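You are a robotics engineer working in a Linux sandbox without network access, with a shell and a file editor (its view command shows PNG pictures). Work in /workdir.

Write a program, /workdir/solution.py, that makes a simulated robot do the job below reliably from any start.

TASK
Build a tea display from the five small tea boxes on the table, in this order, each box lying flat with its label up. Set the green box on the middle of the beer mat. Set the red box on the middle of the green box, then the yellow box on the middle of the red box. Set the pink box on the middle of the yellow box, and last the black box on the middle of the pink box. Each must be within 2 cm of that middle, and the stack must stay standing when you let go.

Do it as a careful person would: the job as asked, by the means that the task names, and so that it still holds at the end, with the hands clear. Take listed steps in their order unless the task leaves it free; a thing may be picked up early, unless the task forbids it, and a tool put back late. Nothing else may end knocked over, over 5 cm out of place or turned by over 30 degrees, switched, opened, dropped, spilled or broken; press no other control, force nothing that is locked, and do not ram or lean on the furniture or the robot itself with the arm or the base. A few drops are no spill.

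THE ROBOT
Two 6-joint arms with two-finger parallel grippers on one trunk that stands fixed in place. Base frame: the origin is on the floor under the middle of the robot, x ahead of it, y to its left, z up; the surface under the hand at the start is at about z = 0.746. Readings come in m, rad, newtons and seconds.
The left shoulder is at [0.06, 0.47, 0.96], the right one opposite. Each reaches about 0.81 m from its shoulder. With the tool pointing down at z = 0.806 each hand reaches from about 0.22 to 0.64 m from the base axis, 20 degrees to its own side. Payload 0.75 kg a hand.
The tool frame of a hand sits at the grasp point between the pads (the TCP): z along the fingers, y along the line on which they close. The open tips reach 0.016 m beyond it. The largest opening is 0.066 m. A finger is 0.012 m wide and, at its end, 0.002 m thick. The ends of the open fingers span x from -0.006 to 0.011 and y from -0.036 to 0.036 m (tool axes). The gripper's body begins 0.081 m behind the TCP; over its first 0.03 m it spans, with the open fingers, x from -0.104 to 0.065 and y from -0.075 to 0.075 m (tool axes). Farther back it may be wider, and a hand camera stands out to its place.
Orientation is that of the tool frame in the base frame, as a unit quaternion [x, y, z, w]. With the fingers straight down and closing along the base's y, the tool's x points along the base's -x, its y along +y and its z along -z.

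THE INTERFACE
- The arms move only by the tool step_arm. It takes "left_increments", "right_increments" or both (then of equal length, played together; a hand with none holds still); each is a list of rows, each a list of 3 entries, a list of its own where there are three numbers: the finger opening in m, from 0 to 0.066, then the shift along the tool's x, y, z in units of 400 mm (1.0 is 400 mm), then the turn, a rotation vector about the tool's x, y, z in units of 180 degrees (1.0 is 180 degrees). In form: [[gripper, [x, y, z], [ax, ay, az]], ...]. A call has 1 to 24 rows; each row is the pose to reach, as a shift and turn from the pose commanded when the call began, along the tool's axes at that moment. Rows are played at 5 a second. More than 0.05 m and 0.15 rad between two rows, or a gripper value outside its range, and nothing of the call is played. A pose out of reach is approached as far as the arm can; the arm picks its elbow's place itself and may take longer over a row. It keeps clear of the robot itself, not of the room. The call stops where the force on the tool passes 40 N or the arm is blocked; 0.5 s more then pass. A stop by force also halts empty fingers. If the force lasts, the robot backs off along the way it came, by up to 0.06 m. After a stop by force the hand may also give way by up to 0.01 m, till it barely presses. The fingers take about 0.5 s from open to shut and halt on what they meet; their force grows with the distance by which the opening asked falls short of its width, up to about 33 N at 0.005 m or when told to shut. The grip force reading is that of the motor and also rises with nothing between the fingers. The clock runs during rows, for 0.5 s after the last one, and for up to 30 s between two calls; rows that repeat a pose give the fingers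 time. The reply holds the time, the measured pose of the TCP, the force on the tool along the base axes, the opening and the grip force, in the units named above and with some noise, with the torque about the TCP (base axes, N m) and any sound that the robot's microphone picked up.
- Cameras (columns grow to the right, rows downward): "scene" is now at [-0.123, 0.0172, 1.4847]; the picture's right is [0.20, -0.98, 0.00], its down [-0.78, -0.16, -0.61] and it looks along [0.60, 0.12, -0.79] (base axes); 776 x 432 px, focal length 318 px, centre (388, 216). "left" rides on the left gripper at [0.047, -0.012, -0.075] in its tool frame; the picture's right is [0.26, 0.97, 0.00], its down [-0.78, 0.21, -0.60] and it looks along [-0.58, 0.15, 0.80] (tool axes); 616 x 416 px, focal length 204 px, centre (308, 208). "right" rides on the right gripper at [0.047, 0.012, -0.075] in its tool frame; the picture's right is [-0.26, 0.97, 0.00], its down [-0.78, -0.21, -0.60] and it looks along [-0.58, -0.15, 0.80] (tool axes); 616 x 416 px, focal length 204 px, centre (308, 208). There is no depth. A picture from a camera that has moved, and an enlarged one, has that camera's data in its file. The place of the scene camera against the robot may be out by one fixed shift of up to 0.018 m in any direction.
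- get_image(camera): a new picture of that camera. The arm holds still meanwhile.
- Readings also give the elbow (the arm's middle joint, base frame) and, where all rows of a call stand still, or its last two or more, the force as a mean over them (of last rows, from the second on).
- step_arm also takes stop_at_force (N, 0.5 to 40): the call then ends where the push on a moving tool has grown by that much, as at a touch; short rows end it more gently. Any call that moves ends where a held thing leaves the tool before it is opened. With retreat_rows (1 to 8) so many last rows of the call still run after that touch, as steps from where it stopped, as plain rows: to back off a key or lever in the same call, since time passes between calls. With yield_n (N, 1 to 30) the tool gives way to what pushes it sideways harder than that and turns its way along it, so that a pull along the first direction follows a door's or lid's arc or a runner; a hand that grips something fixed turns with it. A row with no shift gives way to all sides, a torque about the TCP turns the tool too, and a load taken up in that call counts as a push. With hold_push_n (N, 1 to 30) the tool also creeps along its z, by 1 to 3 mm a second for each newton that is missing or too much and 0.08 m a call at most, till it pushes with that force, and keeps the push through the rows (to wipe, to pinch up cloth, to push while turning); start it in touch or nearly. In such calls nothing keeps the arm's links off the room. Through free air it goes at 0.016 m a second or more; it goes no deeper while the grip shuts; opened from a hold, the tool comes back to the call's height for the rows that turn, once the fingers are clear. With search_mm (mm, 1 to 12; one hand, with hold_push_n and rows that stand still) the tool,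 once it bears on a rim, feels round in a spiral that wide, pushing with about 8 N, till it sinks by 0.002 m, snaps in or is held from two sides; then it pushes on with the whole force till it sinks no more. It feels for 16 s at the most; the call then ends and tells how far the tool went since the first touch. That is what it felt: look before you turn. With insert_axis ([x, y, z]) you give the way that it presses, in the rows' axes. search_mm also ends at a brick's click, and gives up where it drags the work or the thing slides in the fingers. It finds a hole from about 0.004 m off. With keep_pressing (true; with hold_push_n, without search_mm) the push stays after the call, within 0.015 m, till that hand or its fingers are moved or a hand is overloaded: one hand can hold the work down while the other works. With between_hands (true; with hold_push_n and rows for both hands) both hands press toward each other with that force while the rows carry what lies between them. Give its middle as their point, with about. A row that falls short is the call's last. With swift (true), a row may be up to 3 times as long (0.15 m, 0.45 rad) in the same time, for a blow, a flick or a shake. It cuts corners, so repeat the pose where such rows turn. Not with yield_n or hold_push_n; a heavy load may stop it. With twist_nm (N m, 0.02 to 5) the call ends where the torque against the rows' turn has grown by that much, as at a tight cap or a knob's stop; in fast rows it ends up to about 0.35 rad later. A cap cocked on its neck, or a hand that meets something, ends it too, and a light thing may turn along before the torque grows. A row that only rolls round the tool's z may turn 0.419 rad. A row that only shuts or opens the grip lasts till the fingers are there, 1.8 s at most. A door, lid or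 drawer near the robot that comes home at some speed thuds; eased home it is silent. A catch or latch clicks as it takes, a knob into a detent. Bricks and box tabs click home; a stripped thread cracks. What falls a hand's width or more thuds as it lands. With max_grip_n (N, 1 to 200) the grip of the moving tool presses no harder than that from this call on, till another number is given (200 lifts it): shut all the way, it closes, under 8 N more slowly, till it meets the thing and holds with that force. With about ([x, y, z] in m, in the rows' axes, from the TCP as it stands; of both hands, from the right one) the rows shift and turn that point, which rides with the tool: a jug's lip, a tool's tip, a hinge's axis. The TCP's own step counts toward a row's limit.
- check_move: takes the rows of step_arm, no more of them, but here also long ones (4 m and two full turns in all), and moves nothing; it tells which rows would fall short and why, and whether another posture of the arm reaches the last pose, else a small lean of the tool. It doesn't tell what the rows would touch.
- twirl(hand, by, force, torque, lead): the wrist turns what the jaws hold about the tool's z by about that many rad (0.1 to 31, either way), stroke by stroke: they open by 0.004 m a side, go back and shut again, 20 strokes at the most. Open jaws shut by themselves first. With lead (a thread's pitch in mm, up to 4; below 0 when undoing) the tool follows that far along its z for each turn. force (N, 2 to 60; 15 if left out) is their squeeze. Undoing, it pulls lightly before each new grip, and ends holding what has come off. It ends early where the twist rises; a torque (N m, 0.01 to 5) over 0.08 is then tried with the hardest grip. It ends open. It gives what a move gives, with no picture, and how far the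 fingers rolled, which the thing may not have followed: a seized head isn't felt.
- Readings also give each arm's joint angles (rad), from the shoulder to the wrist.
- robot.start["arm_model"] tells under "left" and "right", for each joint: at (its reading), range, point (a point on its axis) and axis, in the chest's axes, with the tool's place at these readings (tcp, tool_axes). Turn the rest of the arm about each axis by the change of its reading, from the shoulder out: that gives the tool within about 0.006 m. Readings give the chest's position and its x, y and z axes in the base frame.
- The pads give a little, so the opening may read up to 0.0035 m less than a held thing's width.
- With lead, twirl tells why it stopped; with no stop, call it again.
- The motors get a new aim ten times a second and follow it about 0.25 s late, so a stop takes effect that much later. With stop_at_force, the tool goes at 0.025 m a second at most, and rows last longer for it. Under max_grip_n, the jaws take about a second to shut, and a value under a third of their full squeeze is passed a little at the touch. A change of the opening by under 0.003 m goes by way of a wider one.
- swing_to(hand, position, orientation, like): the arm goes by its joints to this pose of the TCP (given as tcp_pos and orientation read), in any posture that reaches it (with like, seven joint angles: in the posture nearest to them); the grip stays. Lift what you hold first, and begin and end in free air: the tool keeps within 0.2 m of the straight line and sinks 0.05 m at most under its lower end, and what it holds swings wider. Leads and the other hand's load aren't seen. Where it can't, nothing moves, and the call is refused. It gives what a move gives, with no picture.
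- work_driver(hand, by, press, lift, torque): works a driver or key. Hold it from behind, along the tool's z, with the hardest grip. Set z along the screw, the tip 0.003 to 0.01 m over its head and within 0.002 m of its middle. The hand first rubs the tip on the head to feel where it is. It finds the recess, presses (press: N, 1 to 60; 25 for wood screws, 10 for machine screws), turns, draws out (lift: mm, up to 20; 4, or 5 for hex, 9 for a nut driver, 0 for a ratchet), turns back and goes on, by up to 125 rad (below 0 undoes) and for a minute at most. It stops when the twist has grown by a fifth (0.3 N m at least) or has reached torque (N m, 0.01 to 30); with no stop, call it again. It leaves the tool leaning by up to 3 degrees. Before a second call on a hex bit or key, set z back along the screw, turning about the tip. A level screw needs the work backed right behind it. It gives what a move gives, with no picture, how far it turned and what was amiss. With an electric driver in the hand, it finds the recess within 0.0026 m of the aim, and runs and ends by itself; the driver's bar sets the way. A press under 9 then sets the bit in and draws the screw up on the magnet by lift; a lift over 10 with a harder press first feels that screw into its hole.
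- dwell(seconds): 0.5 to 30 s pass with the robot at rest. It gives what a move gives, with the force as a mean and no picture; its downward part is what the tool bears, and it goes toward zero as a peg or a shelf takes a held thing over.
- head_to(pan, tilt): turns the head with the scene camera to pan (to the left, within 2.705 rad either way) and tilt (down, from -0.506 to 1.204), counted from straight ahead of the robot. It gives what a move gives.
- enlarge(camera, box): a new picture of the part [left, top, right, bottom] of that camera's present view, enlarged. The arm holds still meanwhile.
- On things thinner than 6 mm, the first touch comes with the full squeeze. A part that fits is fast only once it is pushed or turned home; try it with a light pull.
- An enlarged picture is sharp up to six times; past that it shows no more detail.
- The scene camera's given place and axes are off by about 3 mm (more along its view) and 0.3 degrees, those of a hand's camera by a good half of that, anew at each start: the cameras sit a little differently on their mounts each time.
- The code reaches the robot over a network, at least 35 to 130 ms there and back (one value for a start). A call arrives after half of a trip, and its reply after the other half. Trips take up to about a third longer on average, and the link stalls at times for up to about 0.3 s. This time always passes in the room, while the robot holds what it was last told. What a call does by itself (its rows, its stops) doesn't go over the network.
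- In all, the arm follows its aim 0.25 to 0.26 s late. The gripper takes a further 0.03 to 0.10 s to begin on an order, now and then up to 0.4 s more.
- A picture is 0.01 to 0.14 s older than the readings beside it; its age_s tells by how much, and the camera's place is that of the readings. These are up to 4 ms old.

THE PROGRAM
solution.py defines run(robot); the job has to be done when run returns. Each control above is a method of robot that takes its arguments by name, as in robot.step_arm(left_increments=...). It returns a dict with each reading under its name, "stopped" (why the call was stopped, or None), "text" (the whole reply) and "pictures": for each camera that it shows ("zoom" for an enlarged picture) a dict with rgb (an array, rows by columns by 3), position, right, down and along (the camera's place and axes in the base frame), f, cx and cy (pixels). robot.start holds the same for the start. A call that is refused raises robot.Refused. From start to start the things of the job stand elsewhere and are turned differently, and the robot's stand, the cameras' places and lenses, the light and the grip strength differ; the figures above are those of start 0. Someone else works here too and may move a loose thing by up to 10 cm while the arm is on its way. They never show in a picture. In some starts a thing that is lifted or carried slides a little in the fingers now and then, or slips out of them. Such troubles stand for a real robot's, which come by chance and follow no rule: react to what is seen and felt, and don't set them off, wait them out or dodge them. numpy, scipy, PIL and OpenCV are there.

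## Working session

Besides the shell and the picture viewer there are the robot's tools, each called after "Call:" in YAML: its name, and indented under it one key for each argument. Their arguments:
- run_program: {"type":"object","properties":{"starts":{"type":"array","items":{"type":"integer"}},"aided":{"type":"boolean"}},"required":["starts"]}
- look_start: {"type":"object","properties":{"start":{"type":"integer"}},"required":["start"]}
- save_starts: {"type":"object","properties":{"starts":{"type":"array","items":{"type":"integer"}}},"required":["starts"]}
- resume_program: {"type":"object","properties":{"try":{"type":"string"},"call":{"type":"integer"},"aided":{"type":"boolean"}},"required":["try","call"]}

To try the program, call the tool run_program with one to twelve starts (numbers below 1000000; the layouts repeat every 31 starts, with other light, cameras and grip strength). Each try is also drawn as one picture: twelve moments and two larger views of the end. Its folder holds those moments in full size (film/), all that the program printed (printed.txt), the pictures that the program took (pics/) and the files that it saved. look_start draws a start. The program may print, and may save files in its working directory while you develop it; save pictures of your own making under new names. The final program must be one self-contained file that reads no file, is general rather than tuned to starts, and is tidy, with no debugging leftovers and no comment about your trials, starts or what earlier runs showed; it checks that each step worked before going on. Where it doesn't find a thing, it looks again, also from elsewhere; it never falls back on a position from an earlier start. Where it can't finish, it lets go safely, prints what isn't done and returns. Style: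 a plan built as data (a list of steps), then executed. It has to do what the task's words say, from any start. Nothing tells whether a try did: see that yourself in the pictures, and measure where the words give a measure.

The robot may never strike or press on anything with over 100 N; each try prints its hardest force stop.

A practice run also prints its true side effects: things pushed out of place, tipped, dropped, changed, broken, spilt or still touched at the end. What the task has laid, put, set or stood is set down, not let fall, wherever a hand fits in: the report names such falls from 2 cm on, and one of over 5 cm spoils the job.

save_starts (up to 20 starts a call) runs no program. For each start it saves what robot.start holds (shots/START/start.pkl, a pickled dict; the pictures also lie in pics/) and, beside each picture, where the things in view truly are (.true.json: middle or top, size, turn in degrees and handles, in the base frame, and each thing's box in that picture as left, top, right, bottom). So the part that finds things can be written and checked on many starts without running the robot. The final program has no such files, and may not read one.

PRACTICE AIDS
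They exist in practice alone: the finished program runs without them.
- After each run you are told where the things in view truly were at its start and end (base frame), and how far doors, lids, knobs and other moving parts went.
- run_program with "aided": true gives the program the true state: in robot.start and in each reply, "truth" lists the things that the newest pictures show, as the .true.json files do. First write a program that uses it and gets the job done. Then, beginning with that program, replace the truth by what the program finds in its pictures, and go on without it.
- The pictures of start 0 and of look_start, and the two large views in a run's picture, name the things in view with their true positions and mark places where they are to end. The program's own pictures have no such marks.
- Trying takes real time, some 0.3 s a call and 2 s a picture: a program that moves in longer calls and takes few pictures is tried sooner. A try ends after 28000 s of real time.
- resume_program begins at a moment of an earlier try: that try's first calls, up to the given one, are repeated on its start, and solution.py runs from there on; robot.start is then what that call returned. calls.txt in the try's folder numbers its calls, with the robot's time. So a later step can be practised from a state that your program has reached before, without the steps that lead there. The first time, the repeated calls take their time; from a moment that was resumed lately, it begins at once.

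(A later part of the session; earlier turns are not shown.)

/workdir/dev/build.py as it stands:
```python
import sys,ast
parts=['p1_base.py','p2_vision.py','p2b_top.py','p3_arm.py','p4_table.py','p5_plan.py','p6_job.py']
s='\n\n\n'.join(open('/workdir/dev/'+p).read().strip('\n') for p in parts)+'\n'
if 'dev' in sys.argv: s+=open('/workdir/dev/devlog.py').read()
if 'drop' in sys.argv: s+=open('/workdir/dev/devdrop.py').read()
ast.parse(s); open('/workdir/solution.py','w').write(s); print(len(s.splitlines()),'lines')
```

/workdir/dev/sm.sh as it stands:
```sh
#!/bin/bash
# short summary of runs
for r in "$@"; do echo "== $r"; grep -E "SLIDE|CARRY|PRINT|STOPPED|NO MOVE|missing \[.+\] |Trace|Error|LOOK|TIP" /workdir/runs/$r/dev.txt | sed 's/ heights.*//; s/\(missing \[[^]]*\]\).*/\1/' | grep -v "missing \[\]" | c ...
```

Call:
run_program:
  starts: [0,1,2,3,5,6,8,9]
  aided: true

```text
start 0: the program ran to its end; ended at 384 s after 224 calls; force stops 1, the hardest at 40 N; side effects: none; picture: runs/034_start0/film.png
truly, at the start (base frame, m): mint packet middle [0.621, -0.241, 0.76], turned 29.0 degrees; beer mat middle [0.623, -0.12, 0.747], turned -24.0 degrees; rooibos packet middle [0.499, -0.085, 0.76], turned -122.0 degrees; linden packet middle [0.515, -0.282, 0.76], turned -31.0 degrees; jasmine packet middle [0.52, 0.077, 0.76], turned -130.0 degrees; black tea packet middle [0.402, -0.079, 0.76], turned -164.0 degrees
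truly, at the end (base frame, m): mint packet middle [0.623, -0.12, 0.762], turned 120.0 degrees; beer mat middle [0.623, -0.12, 0.747], turned -24.0 degrees; rooibos packet middle [0.625, -0.118, 0.79], turned -60.0 degrees; linden packet middle [0.626, -0.116, 0.818], turned -32.0 degrees; jasmine packet middle [0.627, -0.115, 0.846], turned 149.0 degrees; black tea packet middle [0.627, -0.115, 0.874], turned 150.0 degrees
Trying again, as red has left the fingers.
Trying again, as the left arm was stopped in row 4 (left hand): the force on the tool passed its limit at 40 N (the readings are from after the stop); the commanded pose is now the measured one.
Trying again, as black is not where it was.
Trying again, as it is too far for the right arm.
The display stands.

start 1: the program ran to its end; ended at 202 s after 110 calls; force stops 0; side effects: none; picture: runs/034_start1/film.png
truly, at the start (base frame, m): mint packet middle [0.618, -0.085, 0.76], turned 86.0 degrees; beer mat middle [0.464, 0.193, 0.747], turned -87.0 degrees; rooibos packet middle [0.589, 0.205, 0.76], turned 22.0 degrees; linden packet middle [0.456, -0.064, 0.76], turned 173.0 degrees; jasmine packet middle [0.345, 0.243, 0.76], turned 52.0 degrees; black tea packet middle [0.326, 0.091, 0.76], turned -63.0 degrees; table menu middle [0.82, 0.294, 0.816], turned -90.0 degrees
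truly, at the end (base frame, m): mint packet middle [0.465, 0.192, 0.762], turned 113.0 degrees; beer mat middle [0.465, 0.193, 0.747], turned -87.0 degrees; rooibos packet middle [0.475, 0.117, 0.775], turned 45.0 degrees; linden packet middle [0.456, -0.064, 0.76], turned 173.0 degrees; jasmine packet middle [0.345, 0.243, 0.76], turned 52.0 degrees; black tea packet middle [0.326, 0.091, 0.76], turned -63.0 degrees
Trying again, as red has left the fingers.
Not done: red onto green
Not done: yellow onto red
Not done: pink onto yellow
Not done: black onto pink

start 2: the program ran to its end; ended at 389 s after 225 calls; force stops 0; side effects: none; picture: runs/034_start2/film.png
truly, at the start (base frame, m): mint packet middle [0.643, -0.263, 0.76], turned -147.0 degrees; beer mat middle [0.597, -0.052, 0.747], turned 63.0 degrees; rooibos packet middle [0.596, 0.069, 0.76], turned -160.0 degrees; linden packet middle [0.429, -0.169, 0.76], turned -49.0 degrees; jasmine packet middle [0.379, 0.071, 0.76], turned -26.0 degrees; black tea packet middle [0.399, -0.058, 0.76], turned 171.0 degrees
truly, at the end (base frame, m): mint packet middle [0.597, -0.053, 0.762], turned -81.0 degrees; beer mat middle [0.598, -0.052, 0.747], turned 63.0 degrees; rooibos packet middle [0.598, -0.05, 0.79], turned 98.0 degrees; linden packet middle [0.6, -0.052, 0.818], turned -25.0 degrees; jasmine packet middle [0.601, -0.052, 0.846], turned -53.0 degrees; black tea packet middle [0.6, -0.051, 0.874], turned 127.0 degrees
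Trying again, as green has left the fingers.
Trying again, as green has left the fingers.
The display stands.

start 3: the program ran to its end; ended at 301 s after 176 calls; force stops 0; side effects: none; picture: runs/034_start3/film.png
truly, at the start (base frame, m): mint packet middle [0.516, -0.306, 0.76], turned -152.0 degrees; beer mat middle [0.525, -0.021, 0.747], turned -63.0 degrees; rooibos packet middle [0.653, 0.175, 0.76], turned -173.0 degrees; linden packet middle [0.388, -0.157, 0.76], turned -109.0 degrees; jasmine packet middle [0.407, 0.224, 0.76], turned 121.0 degrees; black tea packet middle [0.318, 0.057, 0.76], turned 23.0 degrees; table menu middle [0.786, 0.09, 0.816], turned -90.0 degrees
truly, at the end (base frame, m): mint packet middle [0.524, -0.024, 0.762], turned 132.0 degrees; beer mat middle [0.527, -0.02, 0.747], turned -63.0 degrees; rooibos packet middle [0.526, -0.023, 0.79], turned -165.0 degrees; linden packet middle [0.526, -0.025, 0.818], turned -47.0 degrees; jasmine packet middle [0.528, -0.024, 0.846], turned 43.0 degrees; black tea packet middle [0.53, -0.026, 0.874], turned -46.0 degrees
Trying again, as a finger came down on green.
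Trying again, as red has left the fingers.
The display stands.

start 5: the program ran to its end; ended at 397 s after 225 calls; force stops 0; side effects: none; picture: runs/034_start5/film.png
truly, at the start (base frame, m): mint packet middle [0.639, -0.126, 0.76], turned -165.0 degrees; beer mat middle [0.649, 0.095, 0.747], turned 177.0 degrees; rooibos packet middle [0.649, 0.205, 0.76], turned -46.0 degrees; linden packet middle [0.431, -0.232, 0.76], turned 158.0 degrees; jasmine packet middle [0.464, 0.192, 0.76], turned 97.0 degrees; black tea packet middle [0.401, 0.034, 0.76], turned -38.0 degrees
truly, at the end (base frame, m): mint packet middle [0.647, 0.097, 0.762], turned -122.0 degrees; beer mat middle [0.651, 0.094, 0.747], turned 177.0 degrees; rooibos packet middle [0.646, 0.096, 0.79], turned -120.0 degrees; linden packet middle [0.646, 0.099, 0.818], turned -120.0 degrees; jasmine packet middle [0.645, 0.098, 0.846], turned 59.0 degrees; black tea packet middle [0.644, 0.098, 0.874], turned 59.0 degrees
Trying again, as green has left the fingers.
Trying again, as yellow has left the fingers.
The display stands.

start 6: the program ran to its end; ended at 323 s after 187 calls; force stops 0; side effects: none; picture: runs/034_start6/film.png
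truly, at the start (base frame, m): mint packet middle [0.637, -0.11, 0.76], turned -174.0 degrees; beer mat middle [0.63, 0.083, 0.747], turned 160.0 degrees; rooibos packet middle [0.652, 0.255, 0.76], turned 108.0 degrees; linden packet middle [0.339, -0.094, 0.76], turned -155.0 degrees; jasmine packet middle [0.445, 0.302, 0.76], turned 122.0 degrees; black tea packet middle [0.352, 0.119, 0.76], turned 125.0 degrees
truly, at the end (base frame, m): mint packet middle [0.628, 0.084, 0.762], turned -125.0 degrees; beer mat middle [0.633, 0.082, 0.747], turned 159.0 degrees; rooibos packet middle [0.629, 0.082, 0.79], turned 56.0 degrees; linden packet middle [0.632, 0.081, 0.818], turned -157.0 degrees; jasmine packet middle [0.632, 0.082, 0.846], turned 55.0 degrees; black tea packet middle [0.632, 0.084, 0.874], turned 27.0 degrees
Trying again, as yellow is not where it was.
Trying again, as pink has left the fingers.
The display stands.

start 8: the program ran to its end; ended at 375 s after 210 calls; force stops 1, the hardest at 40 N; side effects: none; picture: runs/034_start8/film.png
truly, at the start (base frame, m): mint packet middle [0.414, -0.438, 0.76], turned -31.0 degrees; beer mat middle [0.295, -0.353, 0.747], turned -45.0 degrees; rooibos packet middle [0.601, -0.113, 0.76], turned -130.0 degrees; linden packet middle [0.244, -0.254, 0.76], turned -38.0 degrees; jasmine packet middle [0.413, 0.031, 0.76], turned -105.0 degrees; black tea packet middle [0.3, -0.17, 0.76], turned -171.0 degrees; pepper pot middle [0.564, -0.482, 0.785], turned 45.0 degrees; salt cellar middle [0.6, -0.447, 0.785], turned 45.0 degrees; table menu middle [0.67, -0.348, 0.816], turned -135.0 degrees
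truly, at the end (base frame, m): mint packet middle [0.294, -0.353, 0.762], turned -65.0 degrees; beer mat middle [0.296, -0.352, 0.747], turned -44.0 degrees; rooibos packet middle [0.296, -0.352, 0.79], turned -65.0 degrees; linden packet middle [0.297, -0.352, 0.818], turned -65.0 degrees; jasmine packet middle [0.296, -0.353, 0.846], turned -65.0 degrees; black tea packet middle [0.296, -0.354, 0.874], turned 115.0 degrees; pepper pot middle [0.564, -0.482, 0.785], turned 45.0 degrees; salt cellar middle [0.6, -0.447, 0.785], turned 45.0 degrees
Trying again, as red has left the fingers.
Trying again, as the right arm was stopped in row 7 (right hand): the force on the tool passed its limit at 40 N (the readings are from after the stop); the commanded pose is now the measured one.
The display stands.

start 9: the program ran to its end; ended at 286 s after 175 calls; force stops 0; side effects: none; picture: runs/034_start9/film.png
truly, at the start (base frame, m): mint packet middle [0.591, 0.084, 0.76], turned -91.0 degrees; beer mat middle [0.467, 0.163, 0.747], turned 60.0 degrees; rooibos packet middle [0.613, 0.311, 0.76], turned 154.0 degrees; linden packet middle [0.359, -0.04, 0.76], turned 32.0 degrees; jasmine packet middle [0.428, 0.372, 0.76], turned 86.0 degrees; black tea packet middle [0.256, 0.216, 0.76], turned 51.0 degrees
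truly, at the end (base frame, m): mint packet middle [0.461, 0.158, 0.762], turned -100.0 degrees; beer mat middle [0.467, 0.158, 0.747], turned 58.0 degrees; rooibos packet middle [0.463, 0.157, 0.79], turned 53.0 degrees; linden packet middle [0.462, 0.155, 0.818], turned 53.0 degrees; jasmine packet middle [0.462, 0.153, 0.846], turned 54.0 degrees; black tea packet middle [0.463, 0.155, 0.874], turned 81.0 degrees
While putting green back, green has left the fingers.
Trying again, as mat is not where it was.
Trying again, as pink has left the fingers.
The display stands.
```

```bash
cd /workdir; wc -l solution.py; for s in 0 1 3 8 9; do dev/sm.sh 034_start$s; done
```

```text
1441 solution.py
== 034_start0
[6] SLIDE green right lean 12 [-0.087  0.05   0.   ] w 0.004 to 12
[24] CARRY green right lean 30 onto mat [ 0.623 -0.134  0.772]
[50] CARRY red right lean 30 onto green [ 0.624 -0.135  0.8  ]
[63] TIP letting go at row 0 of 15
[65] PRINT Trying again, as red has left the fingers.
[70] CARRY red right lean 30 onto green [ 0.624 -0.135  0.8  ]
[95] CARRY yellow right lean 38 onto red [ 0.628 -0.138  0.828]
[119] CARRY pink left lean 15 onto None [0.411 0.087 0.769]
[131] TIP letting go at row 11 of 14
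[136] STOPPED step_arm stopped in row 4 (left hand): the force on the tool passed its limit at 40 N (the readings are from after the stop); 
[136] PRINT Trying again, as the left arm was stopped in row 4 (left hand): the force on the tool passed its limit at 40 N (the readings are
[141] CARRY pink right lean 45 onto yellow [ 0.628 -0.137  0.856]
[163] CARRY black right lean 38 onto pink [ 0.628 -0.13   0.884]
[169] PRINT Trying again, as black is not where it was.
[173] CARRY black right lean 38 onto pink [ 0.628 -0.13   0.884]
[193] PRINT Trying again, as it is too far for the right arm.
[197] CARRY black right lean 45 onto pink [ 0.63  -0.135  0.884]
[225] PRINT The display stands.
== 034_start1
[8] SLIDE green right lean 33 [-0.103  0.123  0.   ] w 0.004 to 33
[24] CARRY green left lean 30 onto mat [0.467 0.192 0.772]
[48] CARRY red left lean 15 onto green [0.472 0.196 0.8  ]
[59] TIP letting go at row 11 of 19
[63] PRINT Trying again, as red has left the fingers.
[78] LOOK left [0.6  0.21 0.76] still ['red']
[81] LOOK right [0.6  0.21 0.76] still ['red']
[84] LOOK left [0.3  0.   0.75] still ['red']
[87] LOOK right [0.3  0.   0.75] still ['red']
[90] LOOK left [0.3  0.27 0.75] still ['red']
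[93] LOOK right [0.3  0.27 0.75] still ['red']
[96] LOOK right [ 0.3  -0.27  0.75] still ['red']
[99] LOOK left [ 0.3  -0.27  0.75] still ['red']
[102] LOOK left [0.58 0.   0.75] still ['red']
[105] LOOK right [0.58 0.   0.75] still ['red']
[108] LOOK left [0.58 0.27 0.75] still ['red']
[111] LOOK right [ 0.58 -0.27  0.75] still ['red']
[111] SURVEY missing ['red']
[111] PRINT Not done: red onto green
[111] PRINT Not done: yellow onto red
[111] PRINT Not done: pink onto yellow
[111] PRINT Not done: black onto pink
== 034_start3
[6] CARRY green right lean 30 onto mat [ 0.526 -0.024  0.772]
[17] PRINT Trying again, as a finger came down on green.
[21] CARRY green right lean 30 onto mat [ 0.526 -0.024  0.772]
[33] TIP letting go at row 1 of 6
[45] SLIDE red left lean 33 [-0.047  0.017  0.   ] w 0.004 to 26
[60] CARRY red left lean 30 onto green [ 0.526 -0.017  0.8  ]
[70] TIP letting go at row 3 of 6
[73] PRINT Trying again, as red has left the fingers.
[78] CARRY red left lean 38 onto green [ 0.529 -0.013  0.8  ]
[101] CARRY yellow right lean 23 onto red [ 0.529 -0.025  0.828]
[127] CARRY pink left lean 38 onto yellow [ 0.528 -0.017  0.856]
[154] CARRY black right lean 30 onto pink [ 0.531 -0.027  0.884]
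[177] PRINT The display stands.
== 034_start8
[6] CARRY green right lean 0 onto mat [ 0.296 -0.358  0.772]
[16] TIP letting go at row 0 of 6
[29] SLIDE red right lean 24 [-0.069 -0.058  0.   ] w 0.004 to 24
[45] CARRY red right lean 8 onto green [ 0.294 -0.358  0.8  ]
[57] TIP letting go at row 7 of 18
[59] PRINT Trying again, as red has left the fingers.
[64] CARRY red right lean 0 onto green [ 0.295 -0.359  0.8  ]
[86] CARRY black right lean 0 onto None [ 0.458 -0.254  0.769]
[109] SLIDE yellow right lean 0 [0.015 0.026 0.   ] w 0.004 to 0
[122] STOPPED step_arm stopped in row 7 (right hand): the force on the tool passed its limit at 40 N (the readings are from after the stop);
[122] PRINT Trying again, as the right arm was stopped in row 7 (right hand): the force on the tool passed its limit at 40 N (the readings a
[126] CARRY yellow right lean 0 onto red [ 0.297 -0.358  0.828]
[149] SLIDE pink left lean 12 [-0.025 -0.043  0.   ] w 0.004 to 12
[164] CARRY pink right lean 8 onto yellow [ 0.296 -0.359  0.856]
[188] CARRY black right lean 0 onto pink [ 0.298 -0.359  0.884]
[211] PRINT The display stands.
== 034_start9
[8] CARRY green left lean 45 onto mat [0.468 0.161 0.772]
[21] TIP letting go at row 13 of 15
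[25] PRINT While putting green back, green has left the fingers.
[25] PRINT Trying again, as mat is not where it was.
[31] SLIDE red left lean 12 [-0.028  0.01   0.   ] w 0.004 to 12
[47] CARRY red left lean 0 onto green [0.474 0.157 0.797]
[71] CARRY yellow left lean 15 onto red [0.474 0.157 0.825]
[94] CARRY pink left lean 0 onto yellow [0.477 0.153 0.853]
[108] TIP letting go at row 2 of 15
[110] PRINT Trying again, as pink has left the fingers.
[115] SLIDE pink left lean 0 [0.026 0.031 0.   ] w 0.004 to 0
[131] CARRY pink left lean 15 onto yellow [0.474 0.155 0.853]
[153] CARRY black left lean 0 onto pink [0.478 0.151 0.881]
[176] PRINT The display stands.
```

View /workdir/runs/034_start1/film.png

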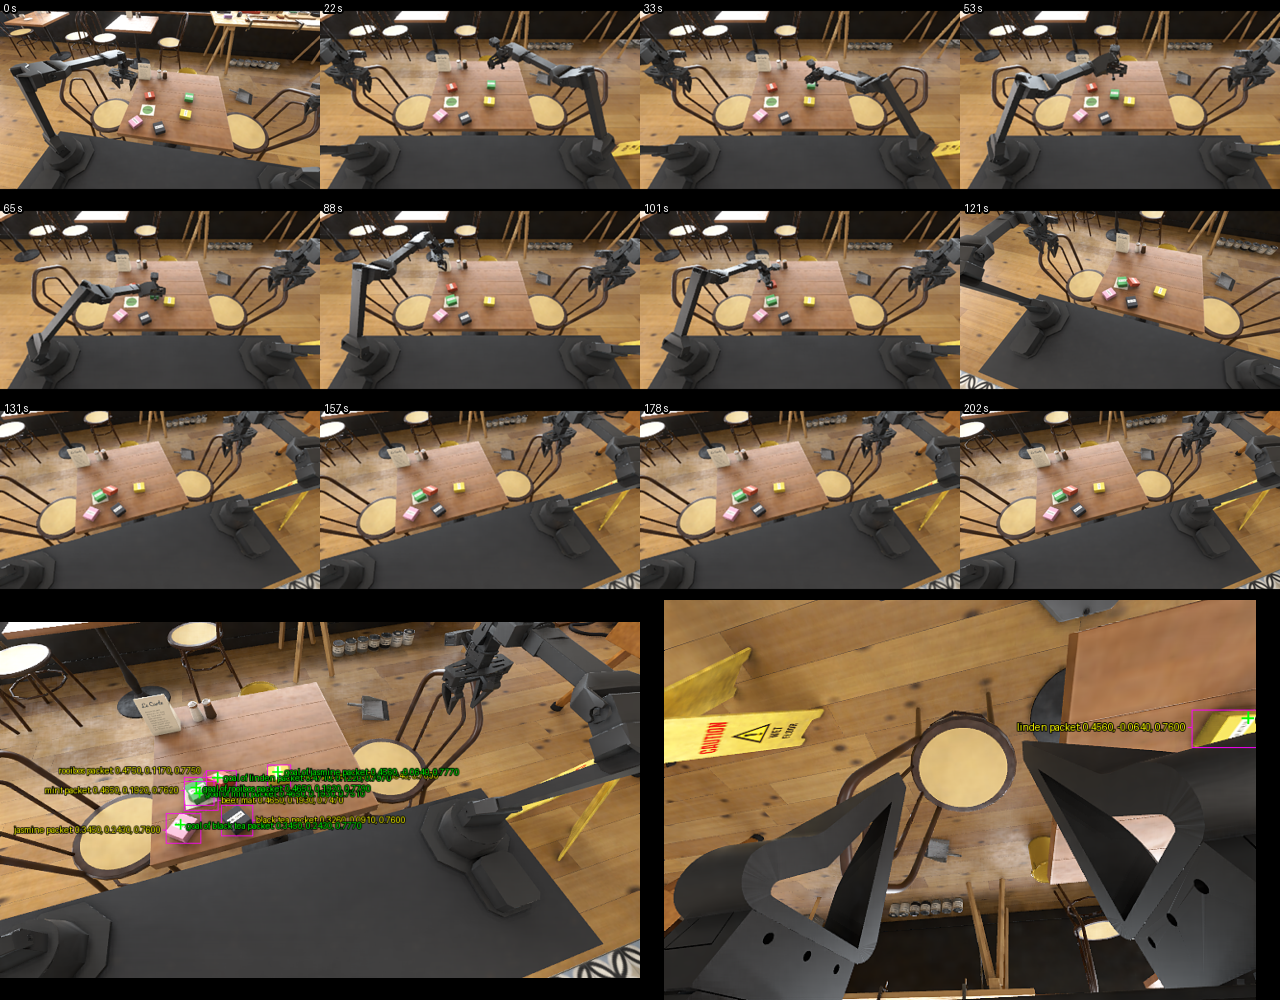

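```bash
cd /workdir; python3 dev/build.py; awk '/^\[109\]/,/^\[126\]/' runs/034_start8/dev.txt | cut -c1-260; echo; awk '/^\[127\]/,/^\[138\]/' runs/034_start0/dev.txt | cut -c1-230; echo;  awk '/^\[6\]/,/^\[18\]/' runs/034_start3/dev.txt | cut -c1-230; ls runs/034_start8/pics | tr '\n' ' ' | sed 's/[0-9a-z_]*.json//g'
```

```text
1324 lines
[109] SURVEY missing [] gre (0.2954 -0.3586 0.7630) yaw 115.5 tilt 0.0 | red (0.2967 -0.3585 0.7910) yaw 115.4 tilt 0.0 | yel (0.2451 -0.2579 0.7600) yaw 142.4 tilt 0.0 | pin (0.4149 0.0314 0.7600) yaw 75.2 tilt 0.0 | bla (0.4568 -0.2536 0.7600) yaw -60.3 tilt
[109]  TRUTH gre (0.2940 -0.3530 0.7620) yaw -65.0 tilt 0.0 | red (0.2940 -0.3530 0.7900) yaw -65.0 tilt 0.0 | yel (0.2440 -0.2540 0.7600) yaw -38.0 tilt 0.0 | pin (0.4130 0.0310 0.7600) yaw -105.0 tilt 0.0 | bla (0.4530 -0.2510 0.7600) yaw 120.0 tilt 0.0 | ma
[109] SLIDE yellow right lean 0 [0.015 0.026 0.   ] w 0.004 to 0
[110]   move r t 201.2 [ 0.258 -0.243  0.96 ] err mm [1.1 0.1 0.6] deg [-0.2  0.   0.1] dz -0.6 elbow 2.06 lag [-5 -3 19  7  0 -4] F [ -7 -10  -2] w 0.0662
[111]   move r t 202.9 [ 0.258 -0.243  0.88 ] err mm [-2.   0.8 -0.9] deg [ 0.2 -0.1  0.1] dz 0.9 elbow 2.20 lag [-1  3 -9  1  8  4] F [2 0 8] w 0.0662
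[112]    sight yellow share 1.00 vis 1.00 off [-0.4  2.   2.4] turn [ 0.2 -0.3 -0.1]
[113]   move r t 206.3 [ 0.258 -0.243  0.812] err mm [ 0.9 -0.3 -1. ] deg [-0.1 -0.1 -0.4] dz 1.0 elbow 2.27 lag [ 0 -2 -2 -1  4 -4] F [2 3 6] w 0.0662
[114]    sight yellow share 1.00 vis 1.00 off [ 0.5  0.  -0.8] turn [ 0.2 -0.2 -0.1]
[115]   move r t 207.7 [ 0.258 -0.243  0.802] err mm [1.3 0.  0.2] deg [-0.   0.3 -0.3] dz -0.2 elbow 2.28 lag [  3   0  -1   7   8 -13] F [-2 -1  6] w 0.0662
[116]    sight yellow share 1.00 vis 1.00 off [0.4 0.3 0.3] turn [ 0.3 -0.   0. ]
[118]   move r t 213.4 [ 0.258 -0.243  0.802] err mm [ 2.6 -0.6  1.3] deg [0.4 0.5 0.2] dz -1.3 elbow 2.28 lag [ 0 35  5 -4  2  7] F [  1   0 -12] w 0.0036
[119]   move r t 214.4 [ 0.258 -0.243  0.802] err mm [ 1.2 -0.7 -0.6] deg [-0.1  0.1 -0.3] dz 0.6 elbow 2.28 lag [ 1 31  9 -1  5 -3] F [ 1  1 -9] w 0.0036
[120]   move r t 215.6 [ 0.258 -0.243  0.794] err mm [-2.8  1.  -2.6] deg [-0.3 -0.8 -0.3] dz 2.6 elbow 2.28 lag [-3 -3  8  2 -1 -8] F [-3 -3  6] w 0.0036
[121]   move r t 216.8 [ 0.258 -0.243  0.785] err mm [-1.5  0.6 -4.6] deg [-0.2 -0.6  0.1] dz 4.6 elbow 2.28 lag [ -3 -17   0   2   8  -5] F [ 1  0 22] w 0.0036
[122] STOPPED step_arm stopped in row 7 (right hand): the force on the tool passed its limit at 40 N (the readings are from after the stop); the commanded pose is now the measured one
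[122]   move r t 218.8 [ 0.273 -0.217  0.785] err mm [ 3.5 -2.6 -5. ] deg [0.4 0.  0.1] dz 5.0 elbow 2.18 lag [0 0 0 0 0 0] F [ 0 -2  4] w 0.0036
[122] PRINT Trying again, as the right arm was stopped in row 7 (right hand): the force on the tool passed its limit at 40 N (the readings are from after the stop); the commanded pose is now the measured one.
[123]   move r t 220.9 [ 0.271 -0.221  0.825] err mm [ 3.6 -0.8  4.5] deg [ 0.   0.7 -0.3] dz -4.5 elbow 2.17 lag [-1 21 12  3 -8 -5] F [-1 -1 -9] w 0.0036
[124]   move r t 223.3 [ 0.271 -0.221  0.96 ] err mm [-1.7  0.2 -2.1] deg [-0.1 -0.4 -0. ] dz 2.1 elbow 1.95 lag [ 0 15 18  1 -7 -4] F [ 1  0 -8] w 0.0661
[126] SURVEY missing [] gre (0.2953 -0.3585 0.7630) yaw 115.5 tilt 0.0 | red (0.2967 -0.3584 0.7910) yaw 115.4 tilt 0.0 | yel (0.2576 -0.2374 0.7600) yaw 142.4 tilt 0.0 | pin (0.4149 0.0315 0.7600) yaw 75.2 tilt 0.0 | bla (0.4568 -0.2536 0.7600) yaw -60.3 tilt

[127]   move l t 211.2 [0.523 0.072 0.796] err mm [ 0.8 -0.2  0.8] deg [-0.1  0.  -0.1] dz -1.0 elbow 1.07 lag [ 1  7  3 -4  4 -6] F [ 4 -3  4] w 0.0661
[128]   move l t 212.7 [0.523 0.072 0.783] err mm [0.7 0.2 0.5] deg [-0.   0.   0.2] dz -0.7 elbow 1.08 lag [-3  7  7  3  2 -4] F [-6  4  5] w 0.0661
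[129]   move l t 214.1 [0.523 0.072 0.769] err mm [1.9 0.2 0.7] deg [ 0.   0.4 -0.1] dz -1.2 elbow 1.08 lag [-3  7 13  1  7  3] F [-12  11   5] w 0.0661
[131]   move l t 217.7 [0.523 0.072 0.797] err mm [1.7 0.  1.2] deg [ 0.1  0.4 -0.1] dz -1.6 elbow 1.07 lag [ 4 51 13  0  0 -3] F [-2  1 -9] w 0.0584
[131] TIP letting go at row 11 of 14
[132]   move l t 221.1 [0.411 0.087 0.799] err mm [-0.6  0.2 -1.8] deg [-0.3  0.1 -0. ] dz 1.9 elbow 1.54 lag [ 1 41  2  6 -2 -5] F [ 12 -11  -7] w 0.066
[133]    in hand pink mm [ 0. -0.  0.] deg [ 0. -0. -0.]
[134]   move l t 223.9 [0.411 0.087 0.777] err mm [ -7.7   3.2 -12.6] deg [-0.9 -1.2 -0.1] dz 14.2 elbow 1.55 lag [ -3 -18  -2  -3   7  -6] F [-8  7 18] w 0.0344
[135]   move l t 225.3 [0.411 0.087 0.775] err mm [ -9.    3.5 -13.8] deg [-1.1 -1.3  0.3] dz 15.7 elbow 1.54 lag [ -5 -46  -5  -6  10  -6] F [-12  12  28] w 0.0326
[136] STOPPED step_arm stopped in row 4 (left hand): the force on the tool passed its limit at 40 N (the readings are from after the stop); the commanded pose is now the measured one
[136]   move l t 226.8 [0.411 0.087 0.775] err mm [-11.1   4.1 -13.8] deg [-1.4 -1.5  0.5] dz 16.2 elbow 1.54 lag [0 0 0 0 0 0] F [1 0 1] w 0.0398
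[136] PRINT Trying again, as the left arm was stopped in row 4 (left hand): the force on the tool passed its limit at 40 N (the readings are from after the stop); the commanded pose is now the measured one.
[138]   move l t 230.4 [0.416 0.08  0.826] err mm [ 3.2 -2.1  4.8] deg [ 0.3  0.2 -0.1] dz -5.6 elbow 1.54 lag [  1  23  15  -5 -12   6] F [ 1 -1 -9] w 0.0659

[6] SURVEY missing [] gre (0.5228 -0.3092 0.7600) yaw 27.4 tilt 0.0 | red (0.6652 0.1823 0.7600) yaw 8.1 tilt 0.0 | yel (0.3922 -0.1569 0.7600) yaw 70.6 tilt 0.0 | pin (0.4125 0.2312 0.7600) yaw 121.1 tilt 0.0 | bla (0.3207 0.0612
[6]  TRUTH gre (0.5160 -0.3060 0.7600) yaw -152.0 tilt 0.0 | red (0.6530 0.1750 0.7600) yaw -173.0 tilt 0.0 | yel (0.3880 -0.1570 0.7600) yaw -109.0 tilt 0.0 | pin (0.4070 0.2240 0.7600) yaw 121.0 tilt 0.0 | bla (0.3180 0.0570 0.7
[6] CARRY green right lean 30 onto mat [ 0.526 -0.024  0.772] heights [0.797, 0.797, 0.797, 0.807, 0.807]
[7]   move r t 19.3 [ 0.509 -0.282  0.96 ] err mm [-0.5 -0.7 -1.5] deg [-0.3  0.3  0. ] dz 1.6 elbow 1.29 lag [-4 -3 22  7 -8 -5] F [-15 -11  -2] w 0.0661
[8]   move r t 21.3 [ 0.509 -0.282  0.856] err mm [3.  0.1 1.1] deg [ 0.2  0.  -0.3] dz -2.4 elbow 1.43 lag [ 0  5 -3  8  4 -5] F [4 3 7] w 0.0661
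[9]    sight green share 0.93 vis 1.00 off [-9.3 11.7 -9.1] turn [ 2.1 -1.1 -5.3]
[10]   move r t 24.3 [ 0.519 -0.303  0.808] err mm [ 0.5 -1.   0.6] deg [ 0.3  0.  -0.1] dz -0.8 elbow 1.47 lag [ 3  8 -5 -1  8 -4] F [1 1 5] w 0.0661
[11]    sight green share 0.97 vis 1.00 off [-0.  -1.8  0.3] turn [ 1.6 -0.6 -0.3]
[12]   move r t 25.7 [ 0.519 -0.303  0.798] err mm [ 0.6 -0.4  2.9] deg [-0.1  0.2  0.1] dz -2.8 elbow 1.50 lag [ 2 10 -4  2  1  0] F [7 5 4] w 0.0661
[13]    sight green share 0.93 vis 1.00 off [-0.7 -0.1  2. ] turn [ 0.9 -0.7  0.1]
[14]   move r t 26.9 [ 0.519 -0.303  0.796] err mm [ 0.3 -1.6  2.6] deg [0.3 0.2 0.1] dz -2.4 elbow 1.51 lag [ 1 46 -1  0 -2  6] F [15 10 -8] w 0.0661
[15]   move r t 27.9 [ 0.519 -0.303  0.796] err mm [ 0.5 -0.5  0.1] deg [ 0.2  0.2 -0.3] dz -0.4 elbow 1.51 lag [-4 46  9  7 -2 -1] F [-3 -3 -8] w 0.0661
[16]   move r t 29.4 [ 0.519 -0.303  0.783] err mm [-4.   3.3 -9.5] deg [-1.  -0.6 -0.4] dz 10.2 elbow 1.51 lag [  3 -12  -1  -4  10  -9] F [ 0  2 14] w 0.0661
[17]   move r t 30.6 [ 0.519 -0.303  0.783] err mm [-3.9  3.4 -8.9] deg [-1.1 -0.5 -0.5] dz 9.7 elbow 1.51 lag [  8 -30   1 -16  12 -16] F [-8 -2 22] w 0.0661
[17] PRINT Trying again, as a finger came down on green.
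[18]   move r t 32.6 [ 0.522 -0.3    0.828] err mm [ 0.9 -3.4  3.2] deg [1.  0.7 0.9] dz -3.2 elbow 1.50 lag [ 2 46 12  0  1 10] F [-3 -2 -8] w 0.0661
 000_left.png  000_right.png  000_scene.png  005_scene.png  006_zoom.png  010_right.png  013_right.png  015_right.png  023_right.png  025_right.png  035_zoom.png  039_right.png  042_right.png  044_right.png  056_zoom.png  060_right.png  062_right.png  064_right.png  073_right.png  079_zoom.png  083_right.png  085_right.png  087_right.png  095_right.png  097_right.png  105_zoom.png  110_right.png  112_right.png  114_right.png  123_right.png  132_zoom.png  135_right.png  138_right.png  140_right.png  151_zoom.png  155_right.png  157_right.png  159_right.png  167_right.png  169_right.png  177_zoom.png  180_left.png  183_left.png  185_left.png  194_zoom.png  197_right.png  199_right.png  201_right.png  210_right.png  213_right.png  220_zoom.png  223_right.png  226_right.png  228_right.png  235_right.png  237_right.png  245_zoom.png 
```

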